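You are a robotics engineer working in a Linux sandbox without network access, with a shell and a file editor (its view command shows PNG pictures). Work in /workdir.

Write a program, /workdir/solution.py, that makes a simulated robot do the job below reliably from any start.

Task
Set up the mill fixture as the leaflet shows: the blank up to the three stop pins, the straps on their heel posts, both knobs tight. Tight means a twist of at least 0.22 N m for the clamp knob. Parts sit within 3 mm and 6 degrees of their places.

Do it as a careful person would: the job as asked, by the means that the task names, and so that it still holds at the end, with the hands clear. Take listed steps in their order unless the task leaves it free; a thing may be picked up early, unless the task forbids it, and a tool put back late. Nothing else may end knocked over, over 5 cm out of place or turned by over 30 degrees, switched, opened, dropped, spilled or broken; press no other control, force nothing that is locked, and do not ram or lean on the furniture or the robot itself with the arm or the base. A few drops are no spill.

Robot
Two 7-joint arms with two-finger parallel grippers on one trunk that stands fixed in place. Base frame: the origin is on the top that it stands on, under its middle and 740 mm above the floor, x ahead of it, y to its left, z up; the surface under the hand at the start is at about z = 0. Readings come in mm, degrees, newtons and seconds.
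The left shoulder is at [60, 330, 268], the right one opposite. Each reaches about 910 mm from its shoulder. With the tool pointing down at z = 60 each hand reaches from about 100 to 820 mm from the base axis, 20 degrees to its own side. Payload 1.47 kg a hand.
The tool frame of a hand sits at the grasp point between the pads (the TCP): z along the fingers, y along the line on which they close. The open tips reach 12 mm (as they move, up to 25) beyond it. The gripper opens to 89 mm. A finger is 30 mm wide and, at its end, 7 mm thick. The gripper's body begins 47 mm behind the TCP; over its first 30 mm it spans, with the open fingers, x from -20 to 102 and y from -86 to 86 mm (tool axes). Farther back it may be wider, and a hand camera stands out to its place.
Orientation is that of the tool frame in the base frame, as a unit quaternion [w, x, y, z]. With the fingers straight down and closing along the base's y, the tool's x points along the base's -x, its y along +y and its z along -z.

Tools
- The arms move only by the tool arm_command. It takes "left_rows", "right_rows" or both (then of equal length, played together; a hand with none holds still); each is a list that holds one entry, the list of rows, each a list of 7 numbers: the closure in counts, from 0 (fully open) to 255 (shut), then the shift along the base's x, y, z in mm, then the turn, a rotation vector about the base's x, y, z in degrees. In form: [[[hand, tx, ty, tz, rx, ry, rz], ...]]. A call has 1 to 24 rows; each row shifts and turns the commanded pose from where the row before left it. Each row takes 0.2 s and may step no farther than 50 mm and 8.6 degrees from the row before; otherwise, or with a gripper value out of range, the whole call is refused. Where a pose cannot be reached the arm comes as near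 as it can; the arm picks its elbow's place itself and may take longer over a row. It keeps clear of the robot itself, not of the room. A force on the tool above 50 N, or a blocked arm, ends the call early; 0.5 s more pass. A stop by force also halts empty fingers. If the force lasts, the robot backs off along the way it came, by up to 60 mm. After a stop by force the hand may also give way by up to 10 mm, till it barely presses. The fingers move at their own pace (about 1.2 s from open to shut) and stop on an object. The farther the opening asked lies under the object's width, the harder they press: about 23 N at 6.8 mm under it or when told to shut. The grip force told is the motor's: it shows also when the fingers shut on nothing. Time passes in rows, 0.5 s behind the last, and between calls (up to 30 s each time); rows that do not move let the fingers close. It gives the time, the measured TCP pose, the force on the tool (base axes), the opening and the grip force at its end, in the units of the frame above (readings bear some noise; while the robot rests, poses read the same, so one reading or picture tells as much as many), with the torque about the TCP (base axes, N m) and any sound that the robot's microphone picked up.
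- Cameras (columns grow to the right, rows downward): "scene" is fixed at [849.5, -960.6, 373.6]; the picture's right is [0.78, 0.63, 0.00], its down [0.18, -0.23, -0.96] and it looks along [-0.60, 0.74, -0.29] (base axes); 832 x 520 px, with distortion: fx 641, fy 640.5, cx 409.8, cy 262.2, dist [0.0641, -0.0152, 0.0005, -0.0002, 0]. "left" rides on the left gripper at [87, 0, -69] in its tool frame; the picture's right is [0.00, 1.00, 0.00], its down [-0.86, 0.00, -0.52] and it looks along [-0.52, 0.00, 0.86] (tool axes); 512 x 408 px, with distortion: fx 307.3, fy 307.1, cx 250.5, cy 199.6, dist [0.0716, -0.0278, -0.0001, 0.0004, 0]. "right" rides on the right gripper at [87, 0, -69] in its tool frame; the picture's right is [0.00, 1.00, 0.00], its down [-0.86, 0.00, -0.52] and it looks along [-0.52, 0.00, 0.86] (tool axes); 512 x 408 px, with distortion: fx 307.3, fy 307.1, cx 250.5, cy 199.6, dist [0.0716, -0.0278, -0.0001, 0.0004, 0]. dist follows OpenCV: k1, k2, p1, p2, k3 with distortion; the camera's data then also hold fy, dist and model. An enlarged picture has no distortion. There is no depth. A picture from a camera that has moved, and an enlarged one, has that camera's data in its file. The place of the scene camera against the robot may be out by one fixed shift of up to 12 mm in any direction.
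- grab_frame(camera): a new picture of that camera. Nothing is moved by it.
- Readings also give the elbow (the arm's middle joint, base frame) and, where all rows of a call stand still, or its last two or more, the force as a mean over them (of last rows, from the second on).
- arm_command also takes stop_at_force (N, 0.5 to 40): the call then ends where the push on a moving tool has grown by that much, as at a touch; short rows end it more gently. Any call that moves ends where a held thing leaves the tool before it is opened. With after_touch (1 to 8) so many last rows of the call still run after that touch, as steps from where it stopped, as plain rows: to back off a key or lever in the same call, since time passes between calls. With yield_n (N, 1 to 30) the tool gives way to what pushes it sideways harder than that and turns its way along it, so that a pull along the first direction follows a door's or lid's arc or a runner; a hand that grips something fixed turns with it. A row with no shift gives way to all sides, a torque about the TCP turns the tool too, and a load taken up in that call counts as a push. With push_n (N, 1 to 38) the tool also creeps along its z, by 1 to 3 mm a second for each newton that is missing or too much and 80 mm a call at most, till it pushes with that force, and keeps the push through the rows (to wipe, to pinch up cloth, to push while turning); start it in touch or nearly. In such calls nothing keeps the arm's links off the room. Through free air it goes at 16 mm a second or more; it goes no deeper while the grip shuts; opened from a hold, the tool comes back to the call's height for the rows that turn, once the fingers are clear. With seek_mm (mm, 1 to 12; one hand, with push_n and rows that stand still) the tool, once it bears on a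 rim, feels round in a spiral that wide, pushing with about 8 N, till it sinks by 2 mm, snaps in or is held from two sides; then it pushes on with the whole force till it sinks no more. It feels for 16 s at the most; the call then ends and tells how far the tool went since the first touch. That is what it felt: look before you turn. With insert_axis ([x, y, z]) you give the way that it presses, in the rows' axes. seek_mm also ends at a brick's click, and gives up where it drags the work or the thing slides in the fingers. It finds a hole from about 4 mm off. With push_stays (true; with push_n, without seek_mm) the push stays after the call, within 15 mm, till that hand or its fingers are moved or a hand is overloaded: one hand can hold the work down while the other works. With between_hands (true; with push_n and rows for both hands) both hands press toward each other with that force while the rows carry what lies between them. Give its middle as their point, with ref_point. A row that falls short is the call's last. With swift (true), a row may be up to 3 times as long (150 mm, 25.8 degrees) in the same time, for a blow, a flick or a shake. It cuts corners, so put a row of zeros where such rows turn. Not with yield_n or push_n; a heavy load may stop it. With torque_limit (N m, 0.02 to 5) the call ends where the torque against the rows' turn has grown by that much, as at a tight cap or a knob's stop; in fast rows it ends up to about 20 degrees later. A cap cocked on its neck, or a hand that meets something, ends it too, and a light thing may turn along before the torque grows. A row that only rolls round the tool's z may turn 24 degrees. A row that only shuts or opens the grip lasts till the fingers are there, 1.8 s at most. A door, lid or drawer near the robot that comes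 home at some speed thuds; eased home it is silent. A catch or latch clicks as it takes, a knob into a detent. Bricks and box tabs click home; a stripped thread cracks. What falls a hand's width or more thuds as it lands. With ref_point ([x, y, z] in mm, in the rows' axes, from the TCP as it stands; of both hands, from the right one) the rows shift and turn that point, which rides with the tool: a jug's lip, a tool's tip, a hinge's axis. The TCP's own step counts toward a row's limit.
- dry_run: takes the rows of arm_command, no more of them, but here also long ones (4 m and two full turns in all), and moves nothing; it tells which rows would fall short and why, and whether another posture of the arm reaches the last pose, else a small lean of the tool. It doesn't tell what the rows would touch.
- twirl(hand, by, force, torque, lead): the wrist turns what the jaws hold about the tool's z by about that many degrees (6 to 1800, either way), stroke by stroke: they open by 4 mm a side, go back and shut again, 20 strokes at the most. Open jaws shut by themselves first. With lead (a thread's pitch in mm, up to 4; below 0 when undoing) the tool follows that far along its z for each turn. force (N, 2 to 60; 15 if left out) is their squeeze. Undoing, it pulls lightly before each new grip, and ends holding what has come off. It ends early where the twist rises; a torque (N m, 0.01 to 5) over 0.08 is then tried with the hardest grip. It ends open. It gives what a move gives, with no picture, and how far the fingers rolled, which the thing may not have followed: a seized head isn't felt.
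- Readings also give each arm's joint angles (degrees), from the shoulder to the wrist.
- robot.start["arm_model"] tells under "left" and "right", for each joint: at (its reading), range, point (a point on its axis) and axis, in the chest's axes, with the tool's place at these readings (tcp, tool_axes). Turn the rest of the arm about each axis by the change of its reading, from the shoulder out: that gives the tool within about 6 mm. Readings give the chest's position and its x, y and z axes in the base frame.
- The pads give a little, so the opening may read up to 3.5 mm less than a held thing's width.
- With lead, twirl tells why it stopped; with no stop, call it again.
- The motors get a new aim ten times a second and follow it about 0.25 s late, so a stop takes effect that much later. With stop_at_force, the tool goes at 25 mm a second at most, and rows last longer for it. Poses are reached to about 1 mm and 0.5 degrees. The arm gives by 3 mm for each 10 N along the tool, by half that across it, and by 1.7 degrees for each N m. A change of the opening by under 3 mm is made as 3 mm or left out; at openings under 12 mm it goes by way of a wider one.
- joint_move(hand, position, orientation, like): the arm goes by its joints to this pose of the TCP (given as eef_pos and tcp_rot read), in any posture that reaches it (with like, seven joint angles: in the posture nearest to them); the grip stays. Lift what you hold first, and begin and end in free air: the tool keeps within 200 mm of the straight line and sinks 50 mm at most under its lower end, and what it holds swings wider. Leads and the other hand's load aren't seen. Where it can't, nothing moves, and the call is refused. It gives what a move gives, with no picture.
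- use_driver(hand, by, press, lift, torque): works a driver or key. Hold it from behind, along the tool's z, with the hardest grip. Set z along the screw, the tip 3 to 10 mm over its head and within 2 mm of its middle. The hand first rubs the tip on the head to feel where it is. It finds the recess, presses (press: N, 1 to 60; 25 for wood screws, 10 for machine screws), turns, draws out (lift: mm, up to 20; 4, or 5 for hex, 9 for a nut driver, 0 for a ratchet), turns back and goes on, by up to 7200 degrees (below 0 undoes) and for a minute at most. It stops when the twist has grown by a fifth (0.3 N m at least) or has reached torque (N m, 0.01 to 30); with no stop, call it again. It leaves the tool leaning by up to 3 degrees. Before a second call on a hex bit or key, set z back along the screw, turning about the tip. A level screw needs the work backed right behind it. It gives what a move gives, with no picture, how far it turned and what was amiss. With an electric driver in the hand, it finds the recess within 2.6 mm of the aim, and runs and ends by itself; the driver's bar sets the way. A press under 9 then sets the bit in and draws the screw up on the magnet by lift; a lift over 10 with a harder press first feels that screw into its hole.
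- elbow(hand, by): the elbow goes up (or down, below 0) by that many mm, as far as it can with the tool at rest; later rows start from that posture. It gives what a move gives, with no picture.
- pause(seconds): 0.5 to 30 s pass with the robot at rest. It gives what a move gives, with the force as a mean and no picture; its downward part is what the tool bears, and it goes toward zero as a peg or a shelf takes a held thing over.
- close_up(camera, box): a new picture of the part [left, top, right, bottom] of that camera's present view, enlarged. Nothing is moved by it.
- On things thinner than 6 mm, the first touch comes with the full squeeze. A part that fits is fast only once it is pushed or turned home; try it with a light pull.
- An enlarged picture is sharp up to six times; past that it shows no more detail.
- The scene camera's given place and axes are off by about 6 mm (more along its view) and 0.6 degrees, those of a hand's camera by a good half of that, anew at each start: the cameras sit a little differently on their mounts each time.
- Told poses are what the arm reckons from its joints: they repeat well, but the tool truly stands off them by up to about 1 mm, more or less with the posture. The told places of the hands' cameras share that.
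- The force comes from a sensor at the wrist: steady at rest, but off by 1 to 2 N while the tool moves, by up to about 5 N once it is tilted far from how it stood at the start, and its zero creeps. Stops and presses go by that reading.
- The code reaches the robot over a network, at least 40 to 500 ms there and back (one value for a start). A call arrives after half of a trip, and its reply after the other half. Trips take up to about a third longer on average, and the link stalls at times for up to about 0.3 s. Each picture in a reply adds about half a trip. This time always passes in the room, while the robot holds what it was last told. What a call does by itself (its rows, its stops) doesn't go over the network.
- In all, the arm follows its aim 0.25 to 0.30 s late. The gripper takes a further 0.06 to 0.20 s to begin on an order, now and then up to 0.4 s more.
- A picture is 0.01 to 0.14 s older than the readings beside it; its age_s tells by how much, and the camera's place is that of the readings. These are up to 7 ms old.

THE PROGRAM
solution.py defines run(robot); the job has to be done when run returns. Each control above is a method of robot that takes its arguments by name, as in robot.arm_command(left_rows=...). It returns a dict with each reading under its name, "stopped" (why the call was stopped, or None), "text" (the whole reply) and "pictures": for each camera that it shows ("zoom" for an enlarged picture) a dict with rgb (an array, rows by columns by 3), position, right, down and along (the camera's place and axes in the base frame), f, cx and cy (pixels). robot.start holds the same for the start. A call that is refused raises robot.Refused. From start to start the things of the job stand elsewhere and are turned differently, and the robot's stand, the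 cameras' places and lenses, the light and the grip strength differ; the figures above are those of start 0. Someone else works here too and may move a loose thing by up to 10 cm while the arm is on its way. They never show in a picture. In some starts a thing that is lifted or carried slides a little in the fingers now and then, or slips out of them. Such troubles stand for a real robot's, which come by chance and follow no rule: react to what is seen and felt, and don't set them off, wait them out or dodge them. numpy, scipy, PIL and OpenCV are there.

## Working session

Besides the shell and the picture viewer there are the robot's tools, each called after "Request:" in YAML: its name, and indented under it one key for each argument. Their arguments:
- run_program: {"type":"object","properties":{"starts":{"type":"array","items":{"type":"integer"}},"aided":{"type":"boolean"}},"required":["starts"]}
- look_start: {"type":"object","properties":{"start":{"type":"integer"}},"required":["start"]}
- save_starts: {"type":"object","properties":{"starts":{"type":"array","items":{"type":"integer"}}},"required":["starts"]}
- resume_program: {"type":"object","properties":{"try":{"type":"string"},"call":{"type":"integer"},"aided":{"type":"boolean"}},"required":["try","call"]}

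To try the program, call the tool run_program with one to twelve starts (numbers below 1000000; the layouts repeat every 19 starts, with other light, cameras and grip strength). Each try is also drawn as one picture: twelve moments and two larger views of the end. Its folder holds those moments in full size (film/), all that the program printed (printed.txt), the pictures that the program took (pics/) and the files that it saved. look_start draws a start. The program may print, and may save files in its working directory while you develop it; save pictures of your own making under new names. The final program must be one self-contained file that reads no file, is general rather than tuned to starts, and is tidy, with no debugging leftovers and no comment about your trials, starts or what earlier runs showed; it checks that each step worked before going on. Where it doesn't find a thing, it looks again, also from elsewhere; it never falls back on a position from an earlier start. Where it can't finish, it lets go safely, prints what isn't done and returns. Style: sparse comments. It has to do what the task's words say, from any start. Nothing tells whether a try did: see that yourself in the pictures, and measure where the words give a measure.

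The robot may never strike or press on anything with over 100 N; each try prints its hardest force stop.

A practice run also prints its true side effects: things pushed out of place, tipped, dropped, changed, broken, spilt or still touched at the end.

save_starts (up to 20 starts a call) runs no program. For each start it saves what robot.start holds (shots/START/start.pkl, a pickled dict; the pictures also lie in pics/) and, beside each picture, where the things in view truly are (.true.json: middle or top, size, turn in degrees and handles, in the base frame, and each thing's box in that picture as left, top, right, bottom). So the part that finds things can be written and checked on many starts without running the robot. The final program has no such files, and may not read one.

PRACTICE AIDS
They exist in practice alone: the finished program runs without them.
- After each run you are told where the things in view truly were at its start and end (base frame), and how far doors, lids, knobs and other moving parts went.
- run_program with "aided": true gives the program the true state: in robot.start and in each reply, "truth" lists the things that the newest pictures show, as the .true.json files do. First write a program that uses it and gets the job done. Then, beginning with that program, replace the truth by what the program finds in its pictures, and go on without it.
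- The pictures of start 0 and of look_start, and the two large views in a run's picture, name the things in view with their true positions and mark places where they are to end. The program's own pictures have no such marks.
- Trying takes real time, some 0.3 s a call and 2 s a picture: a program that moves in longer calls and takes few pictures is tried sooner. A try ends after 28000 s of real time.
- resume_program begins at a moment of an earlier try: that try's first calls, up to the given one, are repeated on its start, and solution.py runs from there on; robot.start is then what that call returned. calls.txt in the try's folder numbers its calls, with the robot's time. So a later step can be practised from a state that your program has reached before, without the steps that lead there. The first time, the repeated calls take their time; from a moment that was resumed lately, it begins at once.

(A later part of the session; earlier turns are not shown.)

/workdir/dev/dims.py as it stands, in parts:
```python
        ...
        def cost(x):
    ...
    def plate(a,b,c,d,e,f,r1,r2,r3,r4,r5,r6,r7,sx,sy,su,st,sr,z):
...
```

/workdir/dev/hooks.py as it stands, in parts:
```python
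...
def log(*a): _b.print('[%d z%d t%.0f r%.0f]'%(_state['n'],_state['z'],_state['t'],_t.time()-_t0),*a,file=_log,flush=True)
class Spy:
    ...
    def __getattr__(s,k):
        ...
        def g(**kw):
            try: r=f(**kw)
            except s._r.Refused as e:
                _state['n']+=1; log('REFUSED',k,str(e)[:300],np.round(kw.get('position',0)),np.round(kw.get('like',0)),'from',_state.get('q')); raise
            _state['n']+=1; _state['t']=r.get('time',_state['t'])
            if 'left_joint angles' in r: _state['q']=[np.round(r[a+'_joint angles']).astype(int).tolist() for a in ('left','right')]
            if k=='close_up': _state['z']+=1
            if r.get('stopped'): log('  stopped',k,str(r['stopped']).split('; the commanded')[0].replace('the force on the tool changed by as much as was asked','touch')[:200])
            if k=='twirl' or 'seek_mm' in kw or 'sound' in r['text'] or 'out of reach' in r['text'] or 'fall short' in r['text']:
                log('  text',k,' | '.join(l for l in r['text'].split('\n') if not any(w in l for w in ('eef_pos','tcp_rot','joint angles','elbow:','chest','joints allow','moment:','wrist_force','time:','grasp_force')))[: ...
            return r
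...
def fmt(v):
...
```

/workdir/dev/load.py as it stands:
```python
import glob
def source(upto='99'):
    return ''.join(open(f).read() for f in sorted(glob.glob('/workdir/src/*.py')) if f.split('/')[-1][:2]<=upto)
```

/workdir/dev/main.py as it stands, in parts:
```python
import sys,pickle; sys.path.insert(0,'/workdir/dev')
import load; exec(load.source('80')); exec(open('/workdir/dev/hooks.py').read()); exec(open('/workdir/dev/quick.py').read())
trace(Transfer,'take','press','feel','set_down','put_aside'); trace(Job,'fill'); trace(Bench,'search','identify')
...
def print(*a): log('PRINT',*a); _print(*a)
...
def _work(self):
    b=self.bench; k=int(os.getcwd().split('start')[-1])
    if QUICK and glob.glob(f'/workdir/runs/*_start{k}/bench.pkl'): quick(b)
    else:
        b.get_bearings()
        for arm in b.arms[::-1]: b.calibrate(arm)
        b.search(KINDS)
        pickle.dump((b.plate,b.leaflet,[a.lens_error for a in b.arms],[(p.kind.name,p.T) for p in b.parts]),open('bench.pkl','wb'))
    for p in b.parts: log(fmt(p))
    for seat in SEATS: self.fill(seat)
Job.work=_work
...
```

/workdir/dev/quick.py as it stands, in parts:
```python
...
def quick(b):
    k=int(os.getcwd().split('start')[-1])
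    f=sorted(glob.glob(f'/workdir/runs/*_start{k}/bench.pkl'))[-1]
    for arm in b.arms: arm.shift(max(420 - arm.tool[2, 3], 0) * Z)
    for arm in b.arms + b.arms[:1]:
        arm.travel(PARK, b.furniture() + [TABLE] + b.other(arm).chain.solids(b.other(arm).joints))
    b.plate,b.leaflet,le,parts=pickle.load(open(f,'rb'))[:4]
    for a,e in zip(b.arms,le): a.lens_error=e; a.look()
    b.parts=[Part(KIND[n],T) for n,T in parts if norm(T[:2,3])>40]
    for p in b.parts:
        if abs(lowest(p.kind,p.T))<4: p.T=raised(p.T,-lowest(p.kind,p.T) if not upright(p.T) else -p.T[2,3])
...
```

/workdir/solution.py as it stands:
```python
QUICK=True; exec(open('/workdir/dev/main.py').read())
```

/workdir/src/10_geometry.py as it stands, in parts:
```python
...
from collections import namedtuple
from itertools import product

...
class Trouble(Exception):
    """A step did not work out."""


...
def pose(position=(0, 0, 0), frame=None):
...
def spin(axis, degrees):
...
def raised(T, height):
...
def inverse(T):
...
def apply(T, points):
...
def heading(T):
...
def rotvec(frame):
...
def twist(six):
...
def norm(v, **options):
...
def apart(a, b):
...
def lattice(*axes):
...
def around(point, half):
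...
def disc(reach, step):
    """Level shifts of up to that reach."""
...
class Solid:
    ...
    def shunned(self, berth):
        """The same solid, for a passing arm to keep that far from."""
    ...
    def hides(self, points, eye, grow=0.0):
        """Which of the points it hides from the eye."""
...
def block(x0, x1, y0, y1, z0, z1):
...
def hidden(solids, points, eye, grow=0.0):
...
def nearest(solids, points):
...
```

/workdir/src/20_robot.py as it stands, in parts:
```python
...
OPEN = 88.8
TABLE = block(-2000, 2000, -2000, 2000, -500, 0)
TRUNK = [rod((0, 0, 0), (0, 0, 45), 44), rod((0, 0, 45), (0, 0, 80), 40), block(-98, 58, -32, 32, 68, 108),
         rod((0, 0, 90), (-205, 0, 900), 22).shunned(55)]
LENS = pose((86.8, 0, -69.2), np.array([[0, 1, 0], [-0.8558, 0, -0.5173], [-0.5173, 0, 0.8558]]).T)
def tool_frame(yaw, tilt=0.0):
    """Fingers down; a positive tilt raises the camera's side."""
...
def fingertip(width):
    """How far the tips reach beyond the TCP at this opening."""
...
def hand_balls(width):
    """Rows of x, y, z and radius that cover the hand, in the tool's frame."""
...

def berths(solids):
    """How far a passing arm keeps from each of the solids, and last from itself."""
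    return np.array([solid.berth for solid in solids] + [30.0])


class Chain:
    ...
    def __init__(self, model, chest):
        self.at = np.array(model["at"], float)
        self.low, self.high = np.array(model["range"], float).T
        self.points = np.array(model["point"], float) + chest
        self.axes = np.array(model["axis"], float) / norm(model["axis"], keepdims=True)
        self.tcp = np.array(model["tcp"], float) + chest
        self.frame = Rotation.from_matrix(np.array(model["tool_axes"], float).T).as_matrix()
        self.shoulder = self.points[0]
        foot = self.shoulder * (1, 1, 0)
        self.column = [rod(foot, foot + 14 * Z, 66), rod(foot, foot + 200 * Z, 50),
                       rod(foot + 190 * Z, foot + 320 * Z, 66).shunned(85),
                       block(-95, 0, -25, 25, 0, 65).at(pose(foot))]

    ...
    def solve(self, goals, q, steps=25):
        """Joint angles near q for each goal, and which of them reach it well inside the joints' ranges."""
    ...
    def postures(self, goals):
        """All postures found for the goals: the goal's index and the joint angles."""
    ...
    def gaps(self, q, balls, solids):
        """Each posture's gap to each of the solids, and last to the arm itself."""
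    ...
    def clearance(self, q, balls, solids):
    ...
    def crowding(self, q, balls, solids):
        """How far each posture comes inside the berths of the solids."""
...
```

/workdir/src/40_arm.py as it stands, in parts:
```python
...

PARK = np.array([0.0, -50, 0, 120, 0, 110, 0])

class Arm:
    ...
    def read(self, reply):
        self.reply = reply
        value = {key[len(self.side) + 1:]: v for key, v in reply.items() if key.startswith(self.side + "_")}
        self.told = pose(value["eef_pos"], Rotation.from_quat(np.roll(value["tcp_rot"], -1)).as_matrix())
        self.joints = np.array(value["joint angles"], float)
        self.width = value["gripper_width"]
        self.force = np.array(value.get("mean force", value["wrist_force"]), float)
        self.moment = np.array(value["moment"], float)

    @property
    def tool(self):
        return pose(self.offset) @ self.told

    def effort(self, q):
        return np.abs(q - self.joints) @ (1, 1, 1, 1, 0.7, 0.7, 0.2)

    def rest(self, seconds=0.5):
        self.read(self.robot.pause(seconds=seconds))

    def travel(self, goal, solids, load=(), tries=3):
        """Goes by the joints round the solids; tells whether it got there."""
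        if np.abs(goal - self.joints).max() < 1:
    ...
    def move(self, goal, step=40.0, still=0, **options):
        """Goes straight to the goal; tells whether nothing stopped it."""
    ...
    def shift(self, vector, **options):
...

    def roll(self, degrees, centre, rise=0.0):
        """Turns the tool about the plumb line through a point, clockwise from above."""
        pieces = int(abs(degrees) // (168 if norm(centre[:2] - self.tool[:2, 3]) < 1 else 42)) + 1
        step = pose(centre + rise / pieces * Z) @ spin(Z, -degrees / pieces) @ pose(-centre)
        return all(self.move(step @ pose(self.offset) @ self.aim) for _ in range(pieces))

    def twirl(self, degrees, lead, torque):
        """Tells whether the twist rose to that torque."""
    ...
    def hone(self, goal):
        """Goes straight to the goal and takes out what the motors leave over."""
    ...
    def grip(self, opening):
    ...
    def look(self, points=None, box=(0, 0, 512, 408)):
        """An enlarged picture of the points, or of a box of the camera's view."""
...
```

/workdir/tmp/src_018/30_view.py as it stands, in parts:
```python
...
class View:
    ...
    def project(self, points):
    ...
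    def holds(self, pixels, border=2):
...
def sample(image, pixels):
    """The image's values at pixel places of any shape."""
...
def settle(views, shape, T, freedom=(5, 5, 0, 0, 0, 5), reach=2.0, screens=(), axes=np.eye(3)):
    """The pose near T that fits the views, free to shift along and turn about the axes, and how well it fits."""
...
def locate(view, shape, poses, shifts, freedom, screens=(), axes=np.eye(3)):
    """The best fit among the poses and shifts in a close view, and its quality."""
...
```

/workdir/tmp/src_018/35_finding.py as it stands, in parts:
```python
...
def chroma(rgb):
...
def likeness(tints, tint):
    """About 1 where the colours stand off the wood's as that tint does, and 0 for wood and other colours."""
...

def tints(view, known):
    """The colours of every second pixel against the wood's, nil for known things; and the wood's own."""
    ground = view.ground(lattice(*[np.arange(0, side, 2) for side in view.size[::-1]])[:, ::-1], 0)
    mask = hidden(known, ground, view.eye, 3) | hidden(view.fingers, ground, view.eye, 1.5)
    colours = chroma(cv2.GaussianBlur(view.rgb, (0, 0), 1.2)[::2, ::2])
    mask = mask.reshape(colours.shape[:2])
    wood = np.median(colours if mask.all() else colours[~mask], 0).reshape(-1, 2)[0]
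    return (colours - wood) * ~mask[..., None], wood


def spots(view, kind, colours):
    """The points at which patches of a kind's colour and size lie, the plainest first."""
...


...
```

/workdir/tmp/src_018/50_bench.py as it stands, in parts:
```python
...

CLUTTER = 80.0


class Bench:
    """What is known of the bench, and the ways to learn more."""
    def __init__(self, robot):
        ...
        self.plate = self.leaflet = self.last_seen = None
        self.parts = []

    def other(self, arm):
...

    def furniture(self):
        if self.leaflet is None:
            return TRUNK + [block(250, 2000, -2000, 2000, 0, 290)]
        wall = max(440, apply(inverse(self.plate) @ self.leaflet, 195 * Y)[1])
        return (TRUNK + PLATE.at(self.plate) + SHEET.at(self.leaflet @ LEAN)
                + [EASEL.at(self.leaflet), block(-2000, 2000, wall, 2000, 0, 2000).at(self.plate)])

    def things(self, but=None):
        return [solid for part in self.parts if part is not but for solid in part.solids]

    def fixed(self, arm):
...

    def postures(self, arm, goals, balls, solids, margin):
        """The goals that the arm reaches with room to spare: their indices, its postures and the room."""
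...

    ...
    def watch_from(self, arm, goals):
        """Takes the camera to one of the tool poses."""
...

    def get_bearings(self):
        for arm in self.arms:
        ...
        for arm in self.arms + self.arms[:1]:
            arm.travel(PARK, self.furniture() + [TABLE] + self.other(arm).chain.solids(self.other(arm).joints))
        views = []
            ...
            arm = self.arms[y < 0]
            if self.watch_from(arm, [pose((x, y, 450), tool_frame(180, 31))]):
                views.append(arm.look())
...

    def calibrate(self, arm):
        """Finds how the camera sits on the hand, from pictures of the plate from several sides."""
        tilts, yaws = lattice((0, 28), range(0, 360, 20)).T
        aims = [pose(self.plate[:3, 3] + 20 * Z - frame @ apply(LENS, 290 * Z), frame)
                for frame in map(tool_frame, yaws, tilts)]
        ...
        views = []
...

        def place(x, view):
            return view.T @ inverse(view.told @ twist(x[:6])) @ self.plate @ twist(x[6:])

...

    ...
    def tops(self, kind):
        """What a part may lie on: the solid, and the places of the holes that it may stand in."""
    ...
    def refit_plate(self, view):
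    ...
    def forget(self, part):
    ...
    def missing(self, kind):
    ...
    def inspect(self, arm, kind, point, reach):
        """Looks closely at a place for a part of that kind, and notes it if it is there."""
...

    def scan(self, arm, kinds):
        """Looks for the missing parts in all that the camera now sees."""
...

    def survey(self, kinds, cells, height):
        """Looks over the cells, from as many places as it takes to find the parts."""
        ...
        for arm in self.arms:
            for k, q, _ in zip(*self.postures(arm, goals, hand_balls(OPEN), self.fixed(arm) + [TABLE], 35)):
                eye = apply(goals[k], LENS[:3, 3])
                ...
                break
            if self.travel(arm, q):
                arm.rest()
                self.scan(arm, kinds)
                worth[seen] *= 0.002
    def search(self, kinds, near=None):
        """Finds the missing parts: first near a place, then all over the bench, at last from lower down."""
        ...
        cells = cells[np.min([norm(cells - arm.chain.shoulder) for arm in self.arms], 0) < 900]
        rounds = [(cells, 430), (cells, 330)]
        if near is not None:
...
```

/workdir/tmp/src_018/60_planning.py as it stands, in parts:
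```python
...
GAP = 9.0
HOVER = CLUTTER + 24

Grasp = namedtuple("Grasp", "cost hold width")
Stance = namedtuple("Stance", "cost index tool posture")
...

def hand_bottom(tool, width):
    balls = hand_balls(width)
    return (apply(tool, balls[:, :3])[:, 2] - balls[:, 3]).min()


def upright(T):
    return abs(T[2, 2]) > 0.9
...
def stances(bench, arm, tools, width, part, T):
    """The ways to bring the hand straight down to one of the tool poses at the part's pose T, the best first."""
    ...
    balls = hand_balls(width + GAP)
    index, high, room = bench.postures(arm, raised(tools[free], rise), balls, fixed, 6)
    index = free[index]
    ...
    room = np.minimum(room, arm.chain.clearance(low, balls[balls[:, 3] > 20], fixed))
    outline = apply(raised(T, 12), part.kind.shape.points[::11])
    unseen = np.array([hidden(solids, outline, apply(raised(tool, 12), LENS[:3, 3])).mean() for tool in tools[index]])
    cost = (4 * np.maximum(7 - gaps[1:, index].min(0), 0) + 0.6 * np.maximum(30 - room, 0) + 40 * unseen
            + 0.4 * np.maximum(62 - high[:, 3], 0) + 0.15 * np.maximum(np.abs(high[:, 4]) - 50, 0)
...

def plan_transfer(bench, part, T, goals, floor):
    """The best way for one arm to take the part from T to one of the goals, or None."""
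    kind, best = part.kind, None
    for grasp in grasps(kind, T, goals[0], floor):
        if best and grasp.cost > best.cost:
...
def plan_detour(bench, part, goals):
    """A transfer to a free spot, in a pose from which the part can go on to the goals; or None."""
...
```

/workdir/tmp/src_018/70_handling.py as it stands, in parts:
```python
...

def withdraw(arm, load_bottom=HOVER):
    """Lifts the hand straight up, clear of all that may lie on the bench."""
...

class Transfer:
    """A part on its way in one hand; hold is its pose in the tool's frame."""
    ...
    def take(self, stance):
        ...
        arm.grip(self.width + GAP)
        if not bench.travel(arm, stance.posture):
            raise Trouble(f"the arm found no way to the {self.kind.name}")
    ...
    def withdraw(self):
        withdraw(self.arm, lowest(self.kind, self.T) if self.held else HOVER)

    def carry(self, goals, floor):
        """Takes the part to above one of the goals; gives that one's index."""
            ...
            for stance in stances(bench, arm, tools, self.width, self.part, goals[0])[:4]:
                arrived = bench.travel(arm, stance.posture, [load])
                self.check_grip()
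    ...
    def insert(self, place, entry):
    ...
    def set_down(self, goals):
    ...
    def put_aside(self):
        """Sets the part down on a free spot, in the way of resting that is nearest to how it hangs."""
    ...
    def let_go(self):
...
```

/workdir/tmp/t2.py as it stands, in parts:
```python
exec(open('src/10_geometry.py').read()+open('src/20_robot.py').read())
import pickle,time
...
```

```bash
cd /workdir; cat > dev/ed.py <<'E'
def sub(f,a,b):
    f='/workdir/src/'+f if '/' not in f else f
    s=open(f).read(); assert s.count(a)==1,(f,s.count(a),a); open(f,'w').write(s.replace(a,b))
def between(f,a,b,new):
    f='/workdir/src/'+f if '/' not in f else f
    s=open(f).read(); assert s.count(a)==1,(f,s.count(a),a); i=s.index(a); j=s.index(b,i+1) if b else len(s)
    open(f,'w').write(s[:i]+new+s[j:])
E
python3 - <<'E'
exec(open('/workdir/dev/ed.py').read())
sub('20_robot.py','.shunned(85)','.shunned(90)')
sub('20_robot.py','''def berths(solids):''','''def hand_bottom(tool, width):
    balls = hand_balls(width)
    return (apply(tool, balls[:, :3])[:, 2] - balls[:, 3]).min()


def berths(solids):''')
between('60_planning.py','def hand_bottom','def upright','')
sub('60_planning.py','HOVER = CLUTTER + 24\n','')
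sub('50_bench.py','CLUTTER = 80.0\n\n\n','')
sub('40_arm.py','PARK = np','CLUTTER = 80.0\nHOVER = CLUTTER + 24\nPARK = np')
between('70_handling.py','def withdraw(arm','class Transfer','')
sub('40_arm.py','''    def roll(self''','''    def withdraw(self, load_bottom=HOVER):
        """Lifts the hand straight up, clear of all that may lie on the bench."""
        bottom = min(hand_bottom(self.tool, self.width), load_bottom)
        if bottom < HOVER - 10:
            self.shift((HOVER - bottom) * Z, step=20)

    def roll(self''')
sub('70_handling.py','withdraw(self.arm, lowest','self.arm.withdraw(lowest')
f='50_bench.py'
sub(f,'''        self.parts = []
''','''        self.parts, self.tried = [], []
''')
between(f,'    def furniture(self):','    def things','''    def furniture(self):
        """What stands fast, and the bounds round the plate that the arms keep within."""
        if self.leaflet is None:
            return TRUNK + [block(250, 2000, -2000, 2000, 0, 290)]
        back = max(440, apply(inverse(self.plate) @ self.leaflet, 195 * Y)[1])
        bounds = [block(-2000, 2000, back, 2000, 0, 2000)] + [block(u, 2 * u, -2000, 2000, 0, 2000) for u in (-1020, 1020)]
        return (TRUNK + SHEET.at(self.leaflet @ LEAN) + [EASEL.at(self.leaflet)]
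                + [solid.at(self.plate) for solid in bounds] + PLATE.at(self.plate))

''')
between(f,'    def postures(self, arm','    def get_bearings','''    def lookouts(self, arm, goals, across=85):
        """The goals that the arm takes its camera to with ease: their indices and its postures."""
        index, q = arm.chain.postures(np.asarray(goals))
        if not len(q):
            return index, q
        easy = arm.chain.crowding(q, hand_balls(OPEN), self.fixed(arm) + [TABLE]) < -8
        easy &= (-across < q[:, 0] * arm.outward) & (q[:, 0] * arm.outward < 120) & (np.abs(q[:, 4]) < 80)
        return index[easy], q[easy]

    def clutter(self):
        return self.furniture() + [TABLE.at(pose(CLUTTER * Z))]

    def make_way(self, arm, way):
        """Folds the arm away from the postures that the other one is to pass."""
        other, balls = self.other(arm), hand_balls(OPEN)

        def room(q):
            return other.chain.clearance(way, balls, arm.chain.solids(q)[len(arm.chain.column):]).min()

        if room(arm.joints) < 150:
            parks = PARK + np.outer(np.arange(-30, 121, 30), np.eye(7)[0]) * arm.outward
            parks = parks[arm.chain.crowding(parks, balls, self.clutter()[len(TRUNK):]) < 0]
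            for park in sorted(parks, key=lambda q: arm.effort(q) / 10 - min(room(q), 250))[:3]:
                if room(park) < room(arm.joints) + 15 or arm.travel(park, self.clutter() + other.solids):
                    break

    def travel(self, arm, goal, load=()):
        """Takes the arm to a posture, over all that may lie on the bench and round the other arm."""
        other = self.other(arm)
        for each in self.arms:
            each.withdraw()
        self.make_way(other, np.linspace(arm.joints, goal, 8)[2:])
        return arm.travel(goal, self.clutter() + other.solids, load)

    def approach(self, arm, stance, load=()):
        self.tried.append((arm, stance.tool))
        return self.travel(arm, stance.posture, load)

    def watch(self, arm, posture):
        """Takes the camera to a lookout, with the fingers out of its way."""
        if arm.opening < 60:
            arm.withdraw()
            arm.grip(OPEN)
        arrived = self.travel(arm, posture)
        arm.rest()
        return arrived

    def circle(self, arm, point, count):
        """Takes the camera to lookouts on several sides of a point, and yields at each."""
        tilts, yaws = lattice((0, 28), range(0, 360, 20)).T
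        index, q = self.lookouts(arm, [pose(point - frame @ apply(LENS, 290 * Z), frame)
                                       for frame in map(tool_frame, yaws, tilts)])
        tilts, yaws = tilts[index], yaws[index]
        spread = 1e3 - np.array([arm.effort(goal) for goal in q]) - 5 * tilts
        while count and spread.max(initial=0) > 0:
            k = spread.argmax()
            spread = np.minimum(spread, np.hypot((yaws - yaws[k] + 180) % 360 - 180, 4 * (tilts - tilts[k])) - 25)
            if self.watch(arm, q[k]):
                count -= 1
                yield

''')
sub(f,'''self.furniture() + [TABLE] + self.other(arm).chain.solids(self.other(arm).joints))''','''self.furniture() + [TABLE] + self.other(arm).solids)''')
sub(f,'''            if self.watch_from(arm, [pose((x, y, 450), tool_frame(180, 31))]):''','''            _, postures = self.lookouts(arm, [pose((x, y, 450), tool_frame(180, 31))])
            if any(self.watch(arm, posture) for posture in postures):''')
between(f,'''        tilts, yaws = lattice((0, 28), range(0, 360, 20)).T
        aims''','        def place(x, view)','''        views = [arm.look(apply(self.plate, lattice((0, u), (-62, 62), [DECK])))
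                 for _ in self.circle(arm, apply(self.plate, DECK * Z), 5) for u in (-122, 122)]

''')
sub('40_arm.py','''    def effort(self''','''    @property
    def solids(self):
        return self.chain.solids(self.joints)

    def effort(self''')
between(f,'    def scan(self','    def survey','''    def scan(self, arm, kinds, thorough):
        """Looks for the missing parts in all that the camera now sees; thoroughly, also on top of other things."""
        view = arm.look()
        T, quality = settle([view], SHEET, self.leaflet @ LEAN, (4, 4, 0, 0, 0, 1), 6)
        if quality > 0.85 and view.holds(view.project(apply(self.leaflet, lattice((-210, 210), [0], [0])))).all():
            self.leaflet = T @ inverse(LEAN)
        masked = [solid for each in self.arms for solid in each.solids[:-1]] + self.furniture()[:-len(PLATE.solids)]
        for kind in filter(self.missing, kinds):
            alike = [solid for part in self.parts for solid in part.solids
                     if not thorough or likeness(np.array(part.kind.tint), kind.tint) > 0.5]
            colours, arm.wood = tints(view, masked + alike + PLATE.at(self.plate)[thorough:], PLATE.solids[0].at(self.plate))
            points = spots(view, kind, colours)
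            for top, holes in self.tops(kind)[1:] if kind.shank else ():
                light = sample(view.rgb.max(2), view.project(holes))
                points[1:1] = list(holes[light > 1.5 * light.min()] + 5 * Z)
            points = [point for point in points if norm(point - view.eye) < 1.45 * view.eye[2]
                      and view.holds(view.project(point), 8) and nearest(alike, point) > 1]
            for point in points[:kind.count + 3 + 3 * thorough]:
                if self.missing(kind) and nearest([s for p in self.parts if p.kind is kind for s in p.solids], point) > 1:
                    self.inspect(arm, kind, point, 8 + 0.6 * kind.shape.radius)

''')
sub(f,'def survey(self, kinds, cells, height):','def survey(self, kinds, cells, height, thorough):')
sub(f,'''for k, q, _ in zip(*self.postures(arm, goals, hand_balls(OPEN), self.fixed(arm) + [TABLE], 35)):''','''for k, q in zip(*self.lookouts(arm, goals, 60)):''')
sub(f,'''            if self.travel(arm, q):
                arm.rest()
                self.scan(arm, kinds)''','''            if self.watch(arm, q):
                self.scan(arm, kinds, thorough)''')
between(f,'        rounds = [(cells, 430)','\n\n\n','''        rounds = [(cells, 430, False), (cells, 330, True)]
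        if near is not None:
            rounds.insert(0, (cells[norm(cells[:, :2] - near[:2]) < 220], 330, True))
        for where, height, thorough in rounds:
            if len(where) and any(self.missing(kind) for kind in kinds):
                self.survey(kinds, where, height, thorough)''')
between('35_finding.py','def tints(','def spots','''def tints(view, known, plate):
    """The colours of every second pixel against the wood's, nil for known things and the plate; and the wood's own."""
    ground = view.ground(lattice(*[np.arange(0, side, 2) for side in view.size[::-1]])[:, ::-1], 0)
    rgb = cv2.GaussianBlur(view.rgb, (0, 0), 1.2)[::2, ::2]
    mask = (hidden(known, ground, view.eye, 3) | hidden(view.fingers, ground, view.eye, 1.5)).reshape(rgb.shape[:2])
    steel = plate.hides(ground, view.eye, 3).reshape(mask.shape)
    bare = rgb[~(mask | steel)] if not (mask | steel).all() else rgb.reshape(-1, 3)
    wood = np.median(chroma(bare), 0)
    mask |= steel & (rgb.max(2) < 0.45 * np.median(bare.max(1)))
    return (chroma(rgb) - wood) * ~mask[..., None], wood


''')
f='60_planning.py'
between(f,'    index, high, room = bench.postures','    outline = ','''    index, high = arm.chain.postures(raised(tools[free], rise))
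    index = free[index]
    if not len(index):
        return []
    low, reached = arm.chain.solve(tools[index], high)
    room = np.minimum(arm.chain.gaps(high, balls, fixed), arm.chain.gaps(low, balls[balls[:, 3] > 20], fixed))
    again = sum(15 + 45 * np.exp(-(norm(rotvec(tools[index, :3, :3] @ tool[:3, :3].T)) / 40) ** 2)
                for used, tool in bench.tried if used is arm and apart(tool, tools[0]) < 40)
''')
between(f,'    cost = (4 * np.maximum(7','\n\n\ndef plan_transfer','''    cost = (4 * np.maximum(7 - gaps[1:, index].min(0), 0) + 0.8 * np.maximum(berths(fixed) + 12 - room, 0).max(1)
            + 40 * unseen + again + 0.4 * np.maximum(62 - high[:, 3], 0)
            + 0.15 * np.maximum(np.abs(high[:, 4]) - 50, 0) + 0.02 * np.abs(high[:, 6]))
    return [Stance(cost[k], index[k], tools[index[k]], high[k]) for k in np.argsort(cost) if reached[k] and room[k].min() > 4]''')
f='70_handling.py'
sub(f,'if not bench.travel(arm, stance.posture):','if not bench.approach(arm, stance):')
sub(f,'arrived = bench.travel(arm, stance.posture, [load])','arrived = bench.approach(arm, stance, [load])')
E
sed -i 's/b.other(arm).chain.solids(b.other(arm).joints)/b.other(arm).solids/' dev/quick.py
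cat > src/80_job.py <<'E'
# ---------------------------------------------------------------- the job

PITCH = 1.25
TWIST = 0.32


class Job:
    def __init__(self, robot):
        self.bench = Bench(robot)
        self.transfer = None
        self.done = set()

    def choose(self, kind, places):
        """The best transfer of a loose part to one of the places, or else a step towards it."""
        bench = self.bench
        if bench.missing(kind):
            bench.search([kind], bench.last_seen)
        loose = [part for part in bench.parts if part.kind is kind and not part.seat]
        if not loose:
            raise Stuck(f"no {kind.name} was found")
        goals = bench.plate @ places
        plans = list(filter(None, (plan_transfer(bench, part, part.T, goals, DECK) for part in loose)))
        if plans:
            return min(plans, key=lambda plan: plan.cost)
        neighbours = [other for other in bench.parts if other.kind.pinches and not other.seat
                      and any(0 < apart(other.T, part.T) < 100 for part in loose)]
        for part in loose + sorted(neighbours, key=lambda other: min(apart(other.T, part.T) for part in loose)):
            plan = plan_detour(bench, part, goals if part.kind is kind else None)
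            if plan:
                return plan
        raise Stuck(f"the {kind.name} cannot be taken where it lies")

    def bring(self, seat):
        """Brings a part to the seat and gives it, or None if it has only come a step nearer."""
        places = alike(seat.kind, seat.start @ seat.T)
        plan = self.choose(seat.kind, places)
        transfer = self.transfer = Transfer(self.bench, plan)
        transfer.take(plan.pick)
        if not plan.floor:
            return transfer.set_down(plan.goals)
        transfer.insert(places[transfer.carry(plan.goals, DECK)], seat.entry)
        if seat.kind.shape is KNOB:
            transfer.arm.roll(min(160 - transfer.arm.joints[6], 80), transfer.T[:3, 3], -1.2)
        transfer.let_go()
        transfer.part.seat = seat
        return transfer.part

    def offset(self, arm, part):
        """How a part stands against its seat, along the plate's axes; it is forgotten if it is not seen there."""
        bench, kind, shape = self.bench, part.kind, part.kind.shape
        middle = apply(bench.plate @ part.seat.T, shape.middle)
        yaws = range(0, 72, 4) if shape is KNOB else range(-8, 9, 2) if shape is BLANK else [0]
        shifts = disc(16, 0.8) if shape is BLANK else np.outer(np.arange(-2, 14, 0.5), Z)
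        free = (2, 2, 0, 0, 0, 2) if shape is BLANK else (0.4, 0.4, 2, 1, 1, 2 * (len(kind.turns) < 12))
        for _ in chain([None], bench.circle(arm, middle, 3)):
            view = arm.look(around(middle, max(shape.radius + 12, 40)))
            bench.refit_plate(view)
            home = bench.plate @ part.seat.T
            screens = bench.screens(view, middle, shape.radius + 10, part)
            T, quality = locate(view, shape, [home @ spin(Z, yaw) for yaw in yaws], shifts, free, screens)
            log('offset', part.seat.name, fmt(inverse(home) @ T), quality)
            if quality > 0.45:
                part.T = T
                return apply(inverse(bench.plate), T[:3, 3]) - part.seat.T[:3, 3]
        bench.forget(part)
        raise Trouble(f"the {kind.name} is not seen in its place")

    def station(self, tools, width, part):
        """Brings an open hand down to one of the tool poses on the plate; gives its arm and that pose."""
        bench = self.bench
        options = [(arm, stance) for arm in bench.arms
                   for stance in stances(bench, arm, bench.plate @ tools, width, part, part.T)]
        for arm, stance in sorted(options, key=lambda option: option[1].cost + option[0].effort(option[1].posture) / 8)[:4]:
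            arm.withdraw()
            arm.grip(width)
            if bench.approach(arm, stance) and arm.move(raised(stance.tool, 25), still=2, stop_at_force=7):
                bench.refit_plate(arm.look(around(part.middle, 60)))
                if arm.move(bench.plate @ tools[stance.index], still=2, stop_at_force=7):
                    return arm, bench.plate @ tools[stance.index]
        raise Trouble(f"the hand found no way to the {part.kind.name}")

    def push_home(self, blank):
        """Pushes the blank with one pad up to the side pins, and draws it along them to the end pin."""
        span = 76
        at = (5, span / 2 - 38, DECK + 8 + fingertip(span))
        arm, _ = self.station(np.array([pose(at, tool_frame(yaw)) for yaw in (0, 180)]), span, blank)
        along, across = self.bench.plate[:3, :2].T
        arm.shift(24 * across, step=1.5, stop_at_force=5)
        arm.shift(3 * across)
        log('pushed', fmt(inverse(self.bench.plate) @ arm.tool), arm.force @ self.bench.plate[:3, :3])
        arm.shift(-13 * along, step=1)
        log('drawn', fmt(inverse(self.bench.plate) @ arm.tool), arm.force @ self.bench.plate[:3, :3])
        arm.shift(1.5 * along - 8 * across, step=3, still=2)
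        if norm(self.offset(arm, blank)) > 1.5:
            raise Trouble("the blank is not up to the pins")

    def tighten(self, knob):
        """Runs the knob down, in strokes that the wrist has room for, till it takes the twist."""
        bench, span = self.bench, 50
        tools = np.array([pose(knob.seat.T[:3, 3] + 36 * Z, tool_frame(yaw)) for yaw in ANY])
        arm, tool = self.station(tools, span, knob)
        rolls = np.arange(-160, 161, 10)
        balls = hand_balls(span + 8)
        room = arm.chain.clearance(arm.joints + np.outer(rolls - arm.joints[6], np.eye(7)[6]), balls[balls[:, 3] > 15],
                                   bench.fixed(arm) + bench.other(arm).solids)
        first = max(rolls[(room < 8) & (rolls < arm.joints[6])], default=-160) + 10
        stroke = float(min(rolls[(room < 8) & (rolls > arm.joints[6])], default=160) - 10 - first)
        log('stroke', first, stroke)
        for _ in range(int(3600 / max(stroke, 60))):
            arm.move(pose(tool[:3, 3], tool_frame(heading(arm.tool) + 180)))
            arm.roll(first - arm.joints[6], tool[:3, 3])
            arm.hone(pose(tool[:3, 3], tool_frame(heading(arm.tool) + 180)))
            tight = arm.twirl(stroke, PITCH, TWIST)
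            log(fmt(inverse(bench.plate) @ arm.tool), arm.joints)
            if tight:
                break
        if self.offset(arm, knob)[2] > 1.5 or not tight:
            raise Trouble("the knob is not down tight")

    def finish(self, part):
        arm = self.transfer.arm
        if part.kind.shape is KNOB:
            self.tighten(part)
        elif part.kind.shape is BLANK:
            if part.seat.name not in self.done or norm(self.offset(arm, part)) > 1.5:
                self.done.discard(part.seat.name)
                self.push_home(part)
        elif norm(self.offset(arm, part)) > 2.5:
            part.seat = None
            raise Trouble(f"the {part.kind.name} is not home")
        part.T = self.bench.plate @ part.seat.T

    def clear(self):
        """Leaves both hands empty and raised."""
        transfer = self.transfer
        for _ in range(2):
            if transfer and transfer.held:
                try:
                    transfer.withdraw()
                    transfer.put_aside()
                except Trouble as trouble:
                    print(trouble)
        for arm in self.bench.arms:
            arm.withdraw()

    def fill(self, seat):
        self.bench.tried.clear()
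        for _ in range(10):
            try:
                part = next((part for part in self.bench.parts if part.seat is seat), None) or self.bring(seat)
                if part:
                    self.finish(part)
                    self.done.add(seat.name)
                    return
            except Trouble as trouble:
                print(f"{seat.name}: {trouble}")
            finally:
                self.clear()
        raise Stuck(f"gave up on the {seat.name}")

    def work(self):
        bench = self.bench
        bench.get_bearings()
        for arm in bench.arms[::-1]:
            bench.calibrate(arm)
        bench.search(KINDS)
        self.assemble()

    def assemble(self):
        blank = next(seat for seat in SEATS if seat.kind.shape is BLANK)
        for seat in SEATS:
            if seat.name == "knob 1":
                self.fill(blank)
            self.fill(seat)
        for arm in self.bench.arms:
            arm.shift(max(200 - arm.tool[2, 3], 0) * Z)


def run(robot):
    job = Job(robot)
    try:
        job.work()
    except (Trouble, Stuck, robot.Refused) as trouble:
        print(trouble)
    left = [seat.name for seat in SEATS if seat.name not in job.done]
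    print("Not done: " + ", ".join(left) if left else "The fixture is set up.")
E
python3 - <<'E'
exec(open('/workdir/dev/ed.py').read())
sub('10_geometry.py','import product','import chain, product')
sub('10_geometry.py','''    """A step did not work out."""
''','''    """A step did not work out, and may be tried again."""


class Stuck(Exception):
    """The job cannot go on."""
''')
sub('/workdir/dev/main.py','    for seat in SEATS: self.fill(seat)','    self.assemble()')
sub('/workdir/dev/hooks.py',"            if k=='close_up'","""            if k=='joint_move':
                q=np.array(r[kw['hand']+'_joint angles'])
                if r.get('stopped') or np.abs(q-kw['like']).max()>12: log('  posture',kw['hand'],q.round(),'like',np.round(kw['like']),'from',q0,'other',_state['q'][kw['hand']=='left'])
            if k=='close_up'""")
sub('/workdir/dev/hooks.py',"            try: r=f(**kw)","            q0=_state.get('q',[0,0])[kw.get('hand')=='right']\n            try: r=f(**kw)")
E
cd tmp && time python3 ../dev/plantest.py
```

```text
0: pin:l32 pin:r7 pin:r45 blank:r55 post:r13 post:r21 strap:r35 strap:DETOURFAILstrap<568.2 -463.1 -1.7 y-36.0 z(0.00 0.00 1.00)> knob:r0 knob:r0 puck:r73 24
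7: pin:l34 pin:l20 pin:DETOUR(l24) blank:l53 post:l11 post:l93 strap:l35 strap:l72 knob:l0 knob:l1 puck:l32 5
1: pin:l34 pin:l9 pin:l8 blank:l39 post:l11 post:l12 strap:r34 strap:r63 knob:r0 knob:r21 puck:l32 5
10: pin:l34 pin:r12 - blank:l3 post:l11 post:r27 strap:l66 strap:r109 knob:l0 knob:DETOUR(l18) puck:r34 7
2: pin:l34 pin:l9 - blank:l2 post:l11 post:l24 strap:r39 strap:r78 knob:l0 knob:l1 puck:l32 3
3: pin:l34 pin:l9 pin:DETOURFAILpin<489.0 347.8 7.0 y47.2 z(0.68 0.73 0.00)> blank:DETOUR(l24) post:l11 post:l23 strap:l34 strap:l35 knob:l0 knob:DETOUR(r1) puck:l32 16
4: pin:l34 pin:r8 pin:l32 blank:l53 post:l11 post:r17 strap:l35 strap:r65 knob:l0 knob:l1 puck:l32 9
5: pin:l32 pin:r8 pin:l8 blank:r54 post:r12 post:r13 strap:r35 strap:r34 knob:r1 knob:r6 puck:r33 7
6: pin:l34 pin:l9 - blank:l17 post:l11 post:l12 strap:l35 strap:l52 knob:r53 knob:DETOUR(l30) puck:l32 5
8: pin:l34 pin:r8 pin:l8 blank:l52 post:l11 post:l14 strap:l34 strap:r34 knob:l0 knob:DETOUR(l28) puck:l32 7
9: pin:l34 pin:l8 pin:l8 blank:l94 post:r10 post:l12 strap:r45 strap:l50 knob:l0 knob:l46 puck:l32 5
real	1m33.260s
user	1m33.218s
sys	0m0.088s
```

```bash
cd /workdir; echo "QUICK=False; exec(open('/workdir/dev/main.py').read())" > solution.py
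```

```text
(no output)
```

Request:
run_program:
  starts: [11,12,13,14,15,16,17,18]

```text
start 11: the program ran to its end; ended at 537 s after 355 calls; force stops 0; side effects: none; picture: runs/019_start11/film.png
truly, at the start (base frame, mm): stop pin middle [490.0, 154.0, 16.0], turned 159.0 degrees; stop pin middle [411.0, 130.0, 16.0], turned -68.0 degrees; stop pin middle [398.0, 345.0, 16.0], turned 45.0 degrees; heel post middle [484.0, 394.0, 23.0], turned 58.0 degrees; heel post middle [366.0, 29.0, 23.0], turned -109.0 degrees; aluminium blank middle [339.0, 295.0, 13.0], turned 33.0 degrees; strap clamp middle [121.0, -2.0, 5.0], turned -74.0 degrees; strap clamp middle [51.0, -55.0, 5.0], turned 50.0 degrees; height puck middle [358.0, 387.0, 19.0], turned -12.0 degrees; clamp knob middle [117.0, 97.0, 12.0], turned 125.0 degrees; clamp knob middle [346.0, -42.0, 12.0], turned -24.0 degrees; fixture leaflet middle [520.0, -80.0, 133.0], turned -131.0 degrees; pin rack middle [494.0, 228.0, 11.0], turned -135.0 degrees
truly, at the end (base frame, mm): stop pin middle [309.0, 75.0, 23.0], turned -68.0 degrees; stop pin middle [278.0, 44.0, 23.0], turned -112.0 degrees; stop pin middle [308.0, 113.0, 23.0], turned -90.0 degrees; heel post middle [210.0, 15.0, 30.0], turned -92.0 degrees; heel post middle [339.0, 144.0, 30.0], turned -110.0 degrees; aluminium blank middle [275.0, 79.0, 33.0], turned -135.0 degrees; strap clamp middle [121.0, -2.0, 5.0], turned -74.0 degrees; strap clamp middle [51.0, -55.0, 5.0], turned 50.0 degrees; height puck middle [358.0, 387.0, 19.0], turned -12.0 degrees; clamp knob middle [185.0, -151.0, 12.0], turned -163.0 degrees; clamp knob middle [346.0, -42.0, 12.0], turned -24.0 degrees; fixture leaflet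 middle [520.0, -80.0, 133.0], turned -131.0 degrees
stop pin 2: the arm found no way to the pin
the strap cannot be taken where it lies
Not done: strap 1, strap 2, knob 1, knob 2, height puck

start 12: the program ran to its end; ended at 1104 s after 615 calls; force stops 0; side effects: none; picture: runs/019_start12/film.png
truly, at the start (base frame, mm): stop pin middle [345.0, 304.0, 16.0], turned 24.0 degrees; stop pin middle [402.0, 22.0, 16.0], turned 84.0 degrees; stop pin middle [548.0, 188.0, 16.0], turned 142.0 degrees; heel post middle [315.0, 371.0, 23.0], turned -118.0 degrees; heel post middle [685.0, 163.0, 23.0], turned -174.0 degrees; aluminium blank middle [575.0, 484.0, 13.0], turned -10.0 degrees; strap clamp middle [194.0, -89.0, 5.0], turned 29.0 degrees; strap clamp middle [172.0, -192.0, 5.0], turned -176.0 degrees; height puck middle [459.0, 299.0, 19.0], turned -120.0 degrees; clamp knob middle [244.0, 294.0, 12.0], turned 128.0 degrees; clamp knob middle [148.0, 79.0, 12.0], turned 149.0 degrees; fixture leaflet middle [556.0, -82.0, 133.0], turned -130.0 degrees; pin rack middle [564.0, 298.0, 11.0], turned -135.0 degrees
truly, at the end (base frame, mm): stop pin middle [349.0, 115.0, 23.0], turned 22.0 degrees; stop pin middle [380.0, 146.0, 23.0], turned 112.0 degrees; stop pin middle [379.0, 184.0, 23.0], turned 22.0 degrees; heel post middle [409.0, 214.0, 30.0], turned -88.0 degrees; heel post middle [281.0, 86.0, 30.0], turned 22.0 degrees; aluminium blank middle [346.0, 150.0, 33.0], turned 45.0 degrees; strap clamp middle [392.0, 197.0, 50.0], turned 45.0 degrees; strap clamp middle [298.0, 104.0, 50.0], turned -135.0 degrees; height puck middle [290.0, 154.0, 23.0], turned -165.0 degrees; clamp knob middle [389.0, 196.0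, 66.0], turned 139.0 degrees; clamp knob middle [299.0, 105.0, 66.0], turned 141.0 degrees; pin rack middle [564.0, 298.0, 11.0], turned -135.0 degrees; fixture leaflet middle [556.0, -82.0, 133.0], turned -130.0 degrees
blank: the blank is no longer there
height puck: the plate is not where it was
The fixture is set up.

start 13: the program ran to its end; ended at 557 s after 401 calls; force stops 0; side effects: none; picture: runs/019_start13/film.png
truly, at the start (base frame, mm): stop pin middle [163.0, 458.0, 16.0], turned -123.0 degrees; stop pin middle [360.0, 264.0, 16.0], turned -162.0 degrees; heel post middle [191.0, 376.0, 23.0], turned -170.0 degrees; aluminium blank middle [347.0, 89.0, 13.0], turned -132.0 degrees; strap clamp middle [315.0, -334.0, 5.0], turned -53.0 degrees; height puck middle [178.0, 229.0, 19.0], turned 44.0 degrees; clamp knob middle [329.0, -174.0, 12.0], turned -107.0 degrees; fixture leaflet middle [517.0, 148.0, 133.0], turned -90.0 degrees; pin rack middle [288.0, 310.0, 11.0], turned -90.0 degrees; reel of wire middle [598.0, 670.0, 22.0], turned -80.0 degrees
truly, at the end (base frame, mm): stop pin middle [266.0, 28.0, 23.0], turned -157.0 degrees; stop pin middle [266.0, 72.0, 23.0], turned -157.0 degrees; heel post middle [238.0, 141.0, 30.0], turned 28.0 degrees; heel post middle [238.0, -41.0, 30.0], turned 86.0 degrees; aluminium blank middle [239.0, 51.0, 33.0], turned 90.0 degrees; strap clamp middle [238.0, 117.0, 50.0], turned 90.0 degrees; strap clamp middle [183.0, -338.0, 5.0], turned -61.0 degrees; height puck middle [178.0, 229.0, 19.0], turned 44.0 degrees; clamp knob middle [329.0, -174.0, 12.0], turned -107.0 degrees
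blank: the blank is no longer there
strap 2: the arm found no way to the strap
strap 2: the arm found no way to the strap
strap 2: the arm found no way to the strap
strap 2: the arm found no way to the strap
strap 2: the arm found no way to the strap
strap 2: the arm found no way to the strap
strap 2: the arm found no way to the strap
strap 2: the arm found no way to the strap
strap 2: the arm found no way to the strap
strap 2: the arm found no way to the strap
gave up on the strap 2
Not done: strap 2, knob 1, knob 2, height puck

start 14: the program ran to its end; ended at 488 s after 301 calls; force stops 0; side effects: none; picture: runs/019_start14/film.png
truly, at the start (base frame, mm): stop pin middle [132.0, 219.0, 16.0], turned 75.0 degrees; stop pin middle [118.0, -107.0, 16.0], turned 30.0 degrees; stop pin middle [293.0, 31.0, 16.0], turned -164.0 degrees; heel post middle [320.0, -38.0, 23.0], turned -17.0 degrees; heel post middle [218.0, -251.0, 23.0], turned 144.0 degrees; aluminium blank middle [-125.0, 21.0, 13.0], turned 0.0 degrees; strap clamp middle [404.0, -366.0, 5.0], turned 4.0 degrees; strap clamp middle [636.0, -308.0, 5.0], turned 34.0 degrees; height puck middle [156.0, 165.0, 19.0], turned 95.0 degrees; clamp knob middle [433.0, -138.0, 12.0], turned 101.0 degrees; clamp knob middle [246.0, -374.0, 12.0], turned -96.0 degrees; fixture leaflet middle [536.0, -1.0, 133.0], turned -48.0 degrees
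truly, at the end (base frame, mm): stop pin middle [309.0, -146.0, 23.0], turned -166.0 degrees; stop pin middle [241.0, -117.0, 23.0], turned 14.0 degrees; stop pin middle [278.0, -115.0, 23.0], turned -134.0 degrees; heel post middle [320.0, -38.0, 23.0], turned -17.0 degrees; heel post middle [218.0, -251.0, 23.0], turned 144.0 degrees; aluminium blank middle [-179.0, 4.0, 13.0], turned -1.0 degrees; strap clamp middle [404.0, -366.0, 5.0], turned 4.0 degrees; strap clamp middle [636.0, -308.0, 5.0], turned 34.0 degrees; height puck middle [156.0, 165.0, 19.0], turned 95.0 degrees; clamp knob middle [433.0, -138.0, 12.0], turned 101.0 degrees; clamp knob middle [246.0, -374.0, 12.0], turned -96.0 degrees; reel of wire middle [90.0, 543.0, 22.0], turned -35.0 degrees; pin rack middle [126.0, 69.0, 11.0], turned -45.0 degrees
stop pin 1: the arm found no way to the pin
blank: the arm found no way to the blank
blank: the blank is no longer there
the blank cannot be taken where it lies
Not done: blank, heel post 1, heel post 2, strap 1, strap 2, knob 1, knob 2, height puck

start 15: the program ran to its end; ended at 1181 s after 677 calls; force stops 0; side effects: none; picture: runs/019_start15/film.png
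truly, at the start (base frame, mm): stop pin middle [363.0, 261.0, 16.0], turned -166.0 degrees; stop pin middle [335.0, 164.0, 16.0], turned 92.0 degrees; stop pin middle [103.0, 202.0, 16.0], turned -167.0 degrees; heel post middle [416.0, 494.0, 23.0], turned 164.0 degrees; heel post middle [317.0, 601.0, 23.0], turned -91.0 degrees; aluminium blank middle [114.0, 464.0, 13.0], turned 40.0 degrees; strap clamp middle [42.0, 122.0, 5.0], turned -16.0 degrees; strap clamp middle [113.0, -167.0, 5.0], turned 99.0 degrees; height puck middle [407.0, 181.0, 19.0], turned 96.0 degrees; clamp knob middle [344.0, 93.0, 12.0], turned -12.0 degrees; fixture leaflet middle [534.0, 115.0, 133.0], turned -91.0 degrees; pin rack middle [288.0, 410.0, 11.0], turned -90.0 degrees
truly, at the end (base frame, mm): stop pin middle [266.0, 172.0, 23.0], turned 180.0 degrees; stop pin middle [238.0, 198.0, 23.0], turned -60.0 degrees; stop pin middle [266.0, 128.0, 23.0], turned -90.0 degrees; heel post middle [238.0, 59.0, 30.0], turned 45.0 degrees; heel post middle [238.0, 241.0, 30.0], turned -29.0 degrees; aluminium blank middle [239.0, 151.0, 33.0], turned -90.0 degrees; strap clamp middle [238.0, 216.0, 50.0], turned 90.0 degrees; strap clamp middle [239.0, 84.0, 50.0], turned -90.0 degrees; height puck middle [196.0, 114.0, 23.0], turned 112.0 degrees; clamp knob middle [239.0, 85.0, 66.0], turned -33.0 degrees; clamp knob middle [239.0, 215.0, 66.0], turned 41.0 degrees; fixture leaflet middle [534.0, 115.0, 133.0], turned -91.0 degrees; pin rack middle [288.0, 410.0, 11.0], turned -90.0 degrees
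knob 2: the knob is no longer there
The fixture is set up.

start 16: the program ran to its end; ended at 1191 s after 582 calls; force stops 0; side effects: none; picture: runs/019_start16/film.png
truly, at the start (base frame, mm): stop pin middle [660.0, 597.0, 16.0], turned -13.0 degrees; stop pin middle [480.0, 442.0, 16.0], turned 38.0 degrees; stop pin middle [701.0, 331.0, 16.0], turned -7.0 degrees; heel post middle [535.0, 355.0, 23.0], turned 25.0 degrees; heel post middle [385.0, 42.0, 23.0], turned -64.0 degrees; aluminium blank middle [527.0, 180.0, 13.0], turned 77.0 degrees; strap clamp middle [192.0, 220.0, 5.0], turned -57.0 degrees; strap clamp middle [156.0, 150.0, 5.0], turned -50.0 degrees; height puck middle [713.0, 487.0, 19.0], turned -86.0 degrees; clamp knob middle [385.0, 351.0, 12.0], turned -92.0 degrees; clamp knob middle [233.0, 23.0, 12.0], turned 65.0 degrees; fixture leaflet middle [654.0, 38.0, 133.0], turned -126.0 degrees; pin rack middle [635.0, 369.0, 11.0], turned -135.0 degrees
truly, at the end (base frame, mm): stop pin middle [420.0, 186.0, 23.0], turned -45.0 degrees; stop pin middle [451.0, 217.0, 23.0], turned -68.0 degrees; stop pin middle [449.0, 254.0, 23.0], turned -135.0 degrees; heel post middle [352.0, 156.0, 30.0], turned -94.0 degrees; aluminium blank middle [417.0, 221.0, 33.0], turned -135.0 degrees; strap clamp middle [370.0, 174.0, 50.0], turned -135.0 degrees; strap clamp middle [462.0, 267.0, 50.0], turned 45.0 degrees; height puck middle [361.0, 225.0, 23.0], turned 34.0 degrees; clamp knob middle [369.0, 175.0, 66.0], turned -149.0 degrees; clamp knob middle [460.0, 267.0, 66.0], turned 133.0 degrees; fixture leaflet middle [654.0, 38.0, 133.0], turned -126.0 degrees; pin rack middle [635.0, 369.0, 11.0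], turned -135.0 degrees
The fixture is set up.

start 17: the program ran to its end; ended at 713 s after 378 calls; force stops 0; side effects: none; picture: runs/019_start17/film.png
truly, at the start (base frame, mm): stop pin middle [436.0, 513.0, 16.0], turned 158.0 degrees; stop pin middle [220.0, 202.0, 16.0], turned -4.0 degrees; stop pin middle [624.0, 351.0, 16.0], turned -47.0 degrees; heel post middle [375.0, 241.0, 23.0], turned 153.0 degrees; heel post middle [632.0, 298.0, 23.0], turned 158.0 degrees; aluminium blank middle [219.0, 271.0, 13.0], turned -131.0 degrees; strap clamp middle [137.0, -112.0, 5.0], turned 30.0 degrees; strap clamp middle [148.0, -271.0, 5.0], turned 43.0 degrees; height puck middle [568.0, 213.0, 19.0], turned 126.0 degrees; clamp knob middle [133.0, 104.0, 12.0], turned -44.0 degrees; clamp knob middle [137.0, -197.0, 12.0], turned 66.0 degrees; fixture leaflet middle [546.0, -61.0, 133.0], turned -126.0 degrees; pin rack middle [494.0, 228.0, 11.0], turned -135.0 degrees
truly, at the end (base frame, mm): stop pin middle [309.0, 75.0, 23.0], turned 22.0 degrees; stop pin middle [278.0, 44.0, 23.0], turned -22.0 degrees; stop pin middle [308.0, 113.0, 23.0], turned -180.0 degrees; heel post middle [339.0, 144.0, 30.0], turned 138.0 degrees; heel post middle [210.0, 15.0, 30.0], turned 23.0 degrees; aluminium blank middle [275.0, 79.0, 33.0], turned 45.0 degrees; strap clamp middle [322.0, 126.0, 50.0], turned 46.0 degrees; strap clamp middle [148.0, -271.0, 5.0], turned 43.0 degrees; height puck middle [568.0, 213.0, 19.0], turned 126.0 degrees; clamp knob middle [133.0, 104.0, 12.0], turned -44.0 degrees; clamp knob middle [364.0, -8.0, 12.0], turned 66.0 degrees; fixture leaflet middle [546.0, -61.0, 133.0], turned -126.0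 degrees; pin rack middle [494.0, 228.0, 11.0], turned -135.0 degrees
strap 1: the strap is no longer there
the strap cannot be taken where it lies
Not done: strap 2, knob 1, knob 2, height puck

start 18: the program ran to its end; ended at 1082 s after 609 calls; force stops 0; side effects: none; picture: runs/019_start18/film.png
truly, at the start (base frame, mm): stop pin middle [689.0, 431.0, 16.0], turned 95.0 degrees; stop pin middle [501.0, 406.0, 16.0], turned 42.0 degrees; stop pin middle [512.0, 505.0, 16.0], turned 123.0 degrees; heel post middle [495.0, 173.0, 23.0], turned 16.0 degrees; heel post middle [463.0, 97.0, 23.0], turned 160.0 degrees; aluminium blank middle [724.0, 319.0, 13.0], turned 82.0 degrees; strap clamp middle [222.0, 22.0, 5.0], turned -15.0 degrees; height puck middle [280.0, 216.0, 19.0], turned 111.0 degrees; clamp knob middle [423.0, 63.0, 12.0], turned 63.0 degrees; clamp knob middle [248.0, 296.0, 12.0], turned 53.0 degrees; fixture leaflet middle [522.0, -105.0, 133.0], turned -128.0 degrees; pin rack middle [564.0, 298.0, 11.0], turned -135.0 degrees
truly, at the end (base frame, mm): stop pin middle [380.0, 146.0, 23.0], turned -22.0 degrees; stop pin middle [379.0, 184.0, 23.0], turned -112.0 degrees; stop pin middle [349.0, 115.0, 23.0], turned 112.0 degrees; heel post middle [281.0, 85.0, 30.0], turned -104.0 degrees; heel post middle [410.0, 214.0, 30.0], turned 159.0 degrees; aluminium blank middle [346.0, 150.0, 33.0], turned 45.0 degrees; strap clamp middle [299.0, 103.0, 50.0], turned -135.0 degrees; strap clamp middle [392.0, 197.0, 50.0], turned 45.0 degrees; height puck middle [290.0, 154.0, 23.0], turned 174.0 degrees; clamp knob middle [300.0, 106.0, 66.0], turned 71.0 degrees; clamp knob middle [391.0, 196.0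, 66.0], turned 61.0 degrees; fixture leaflet middle [522.0, -105.0, 133.0], turned -128.0 degrees; pin rack middle [564.0, 298.0, 11.0], turned -135.0 degrees
height puck: the puck is no longer there
The fixture is set up.
```

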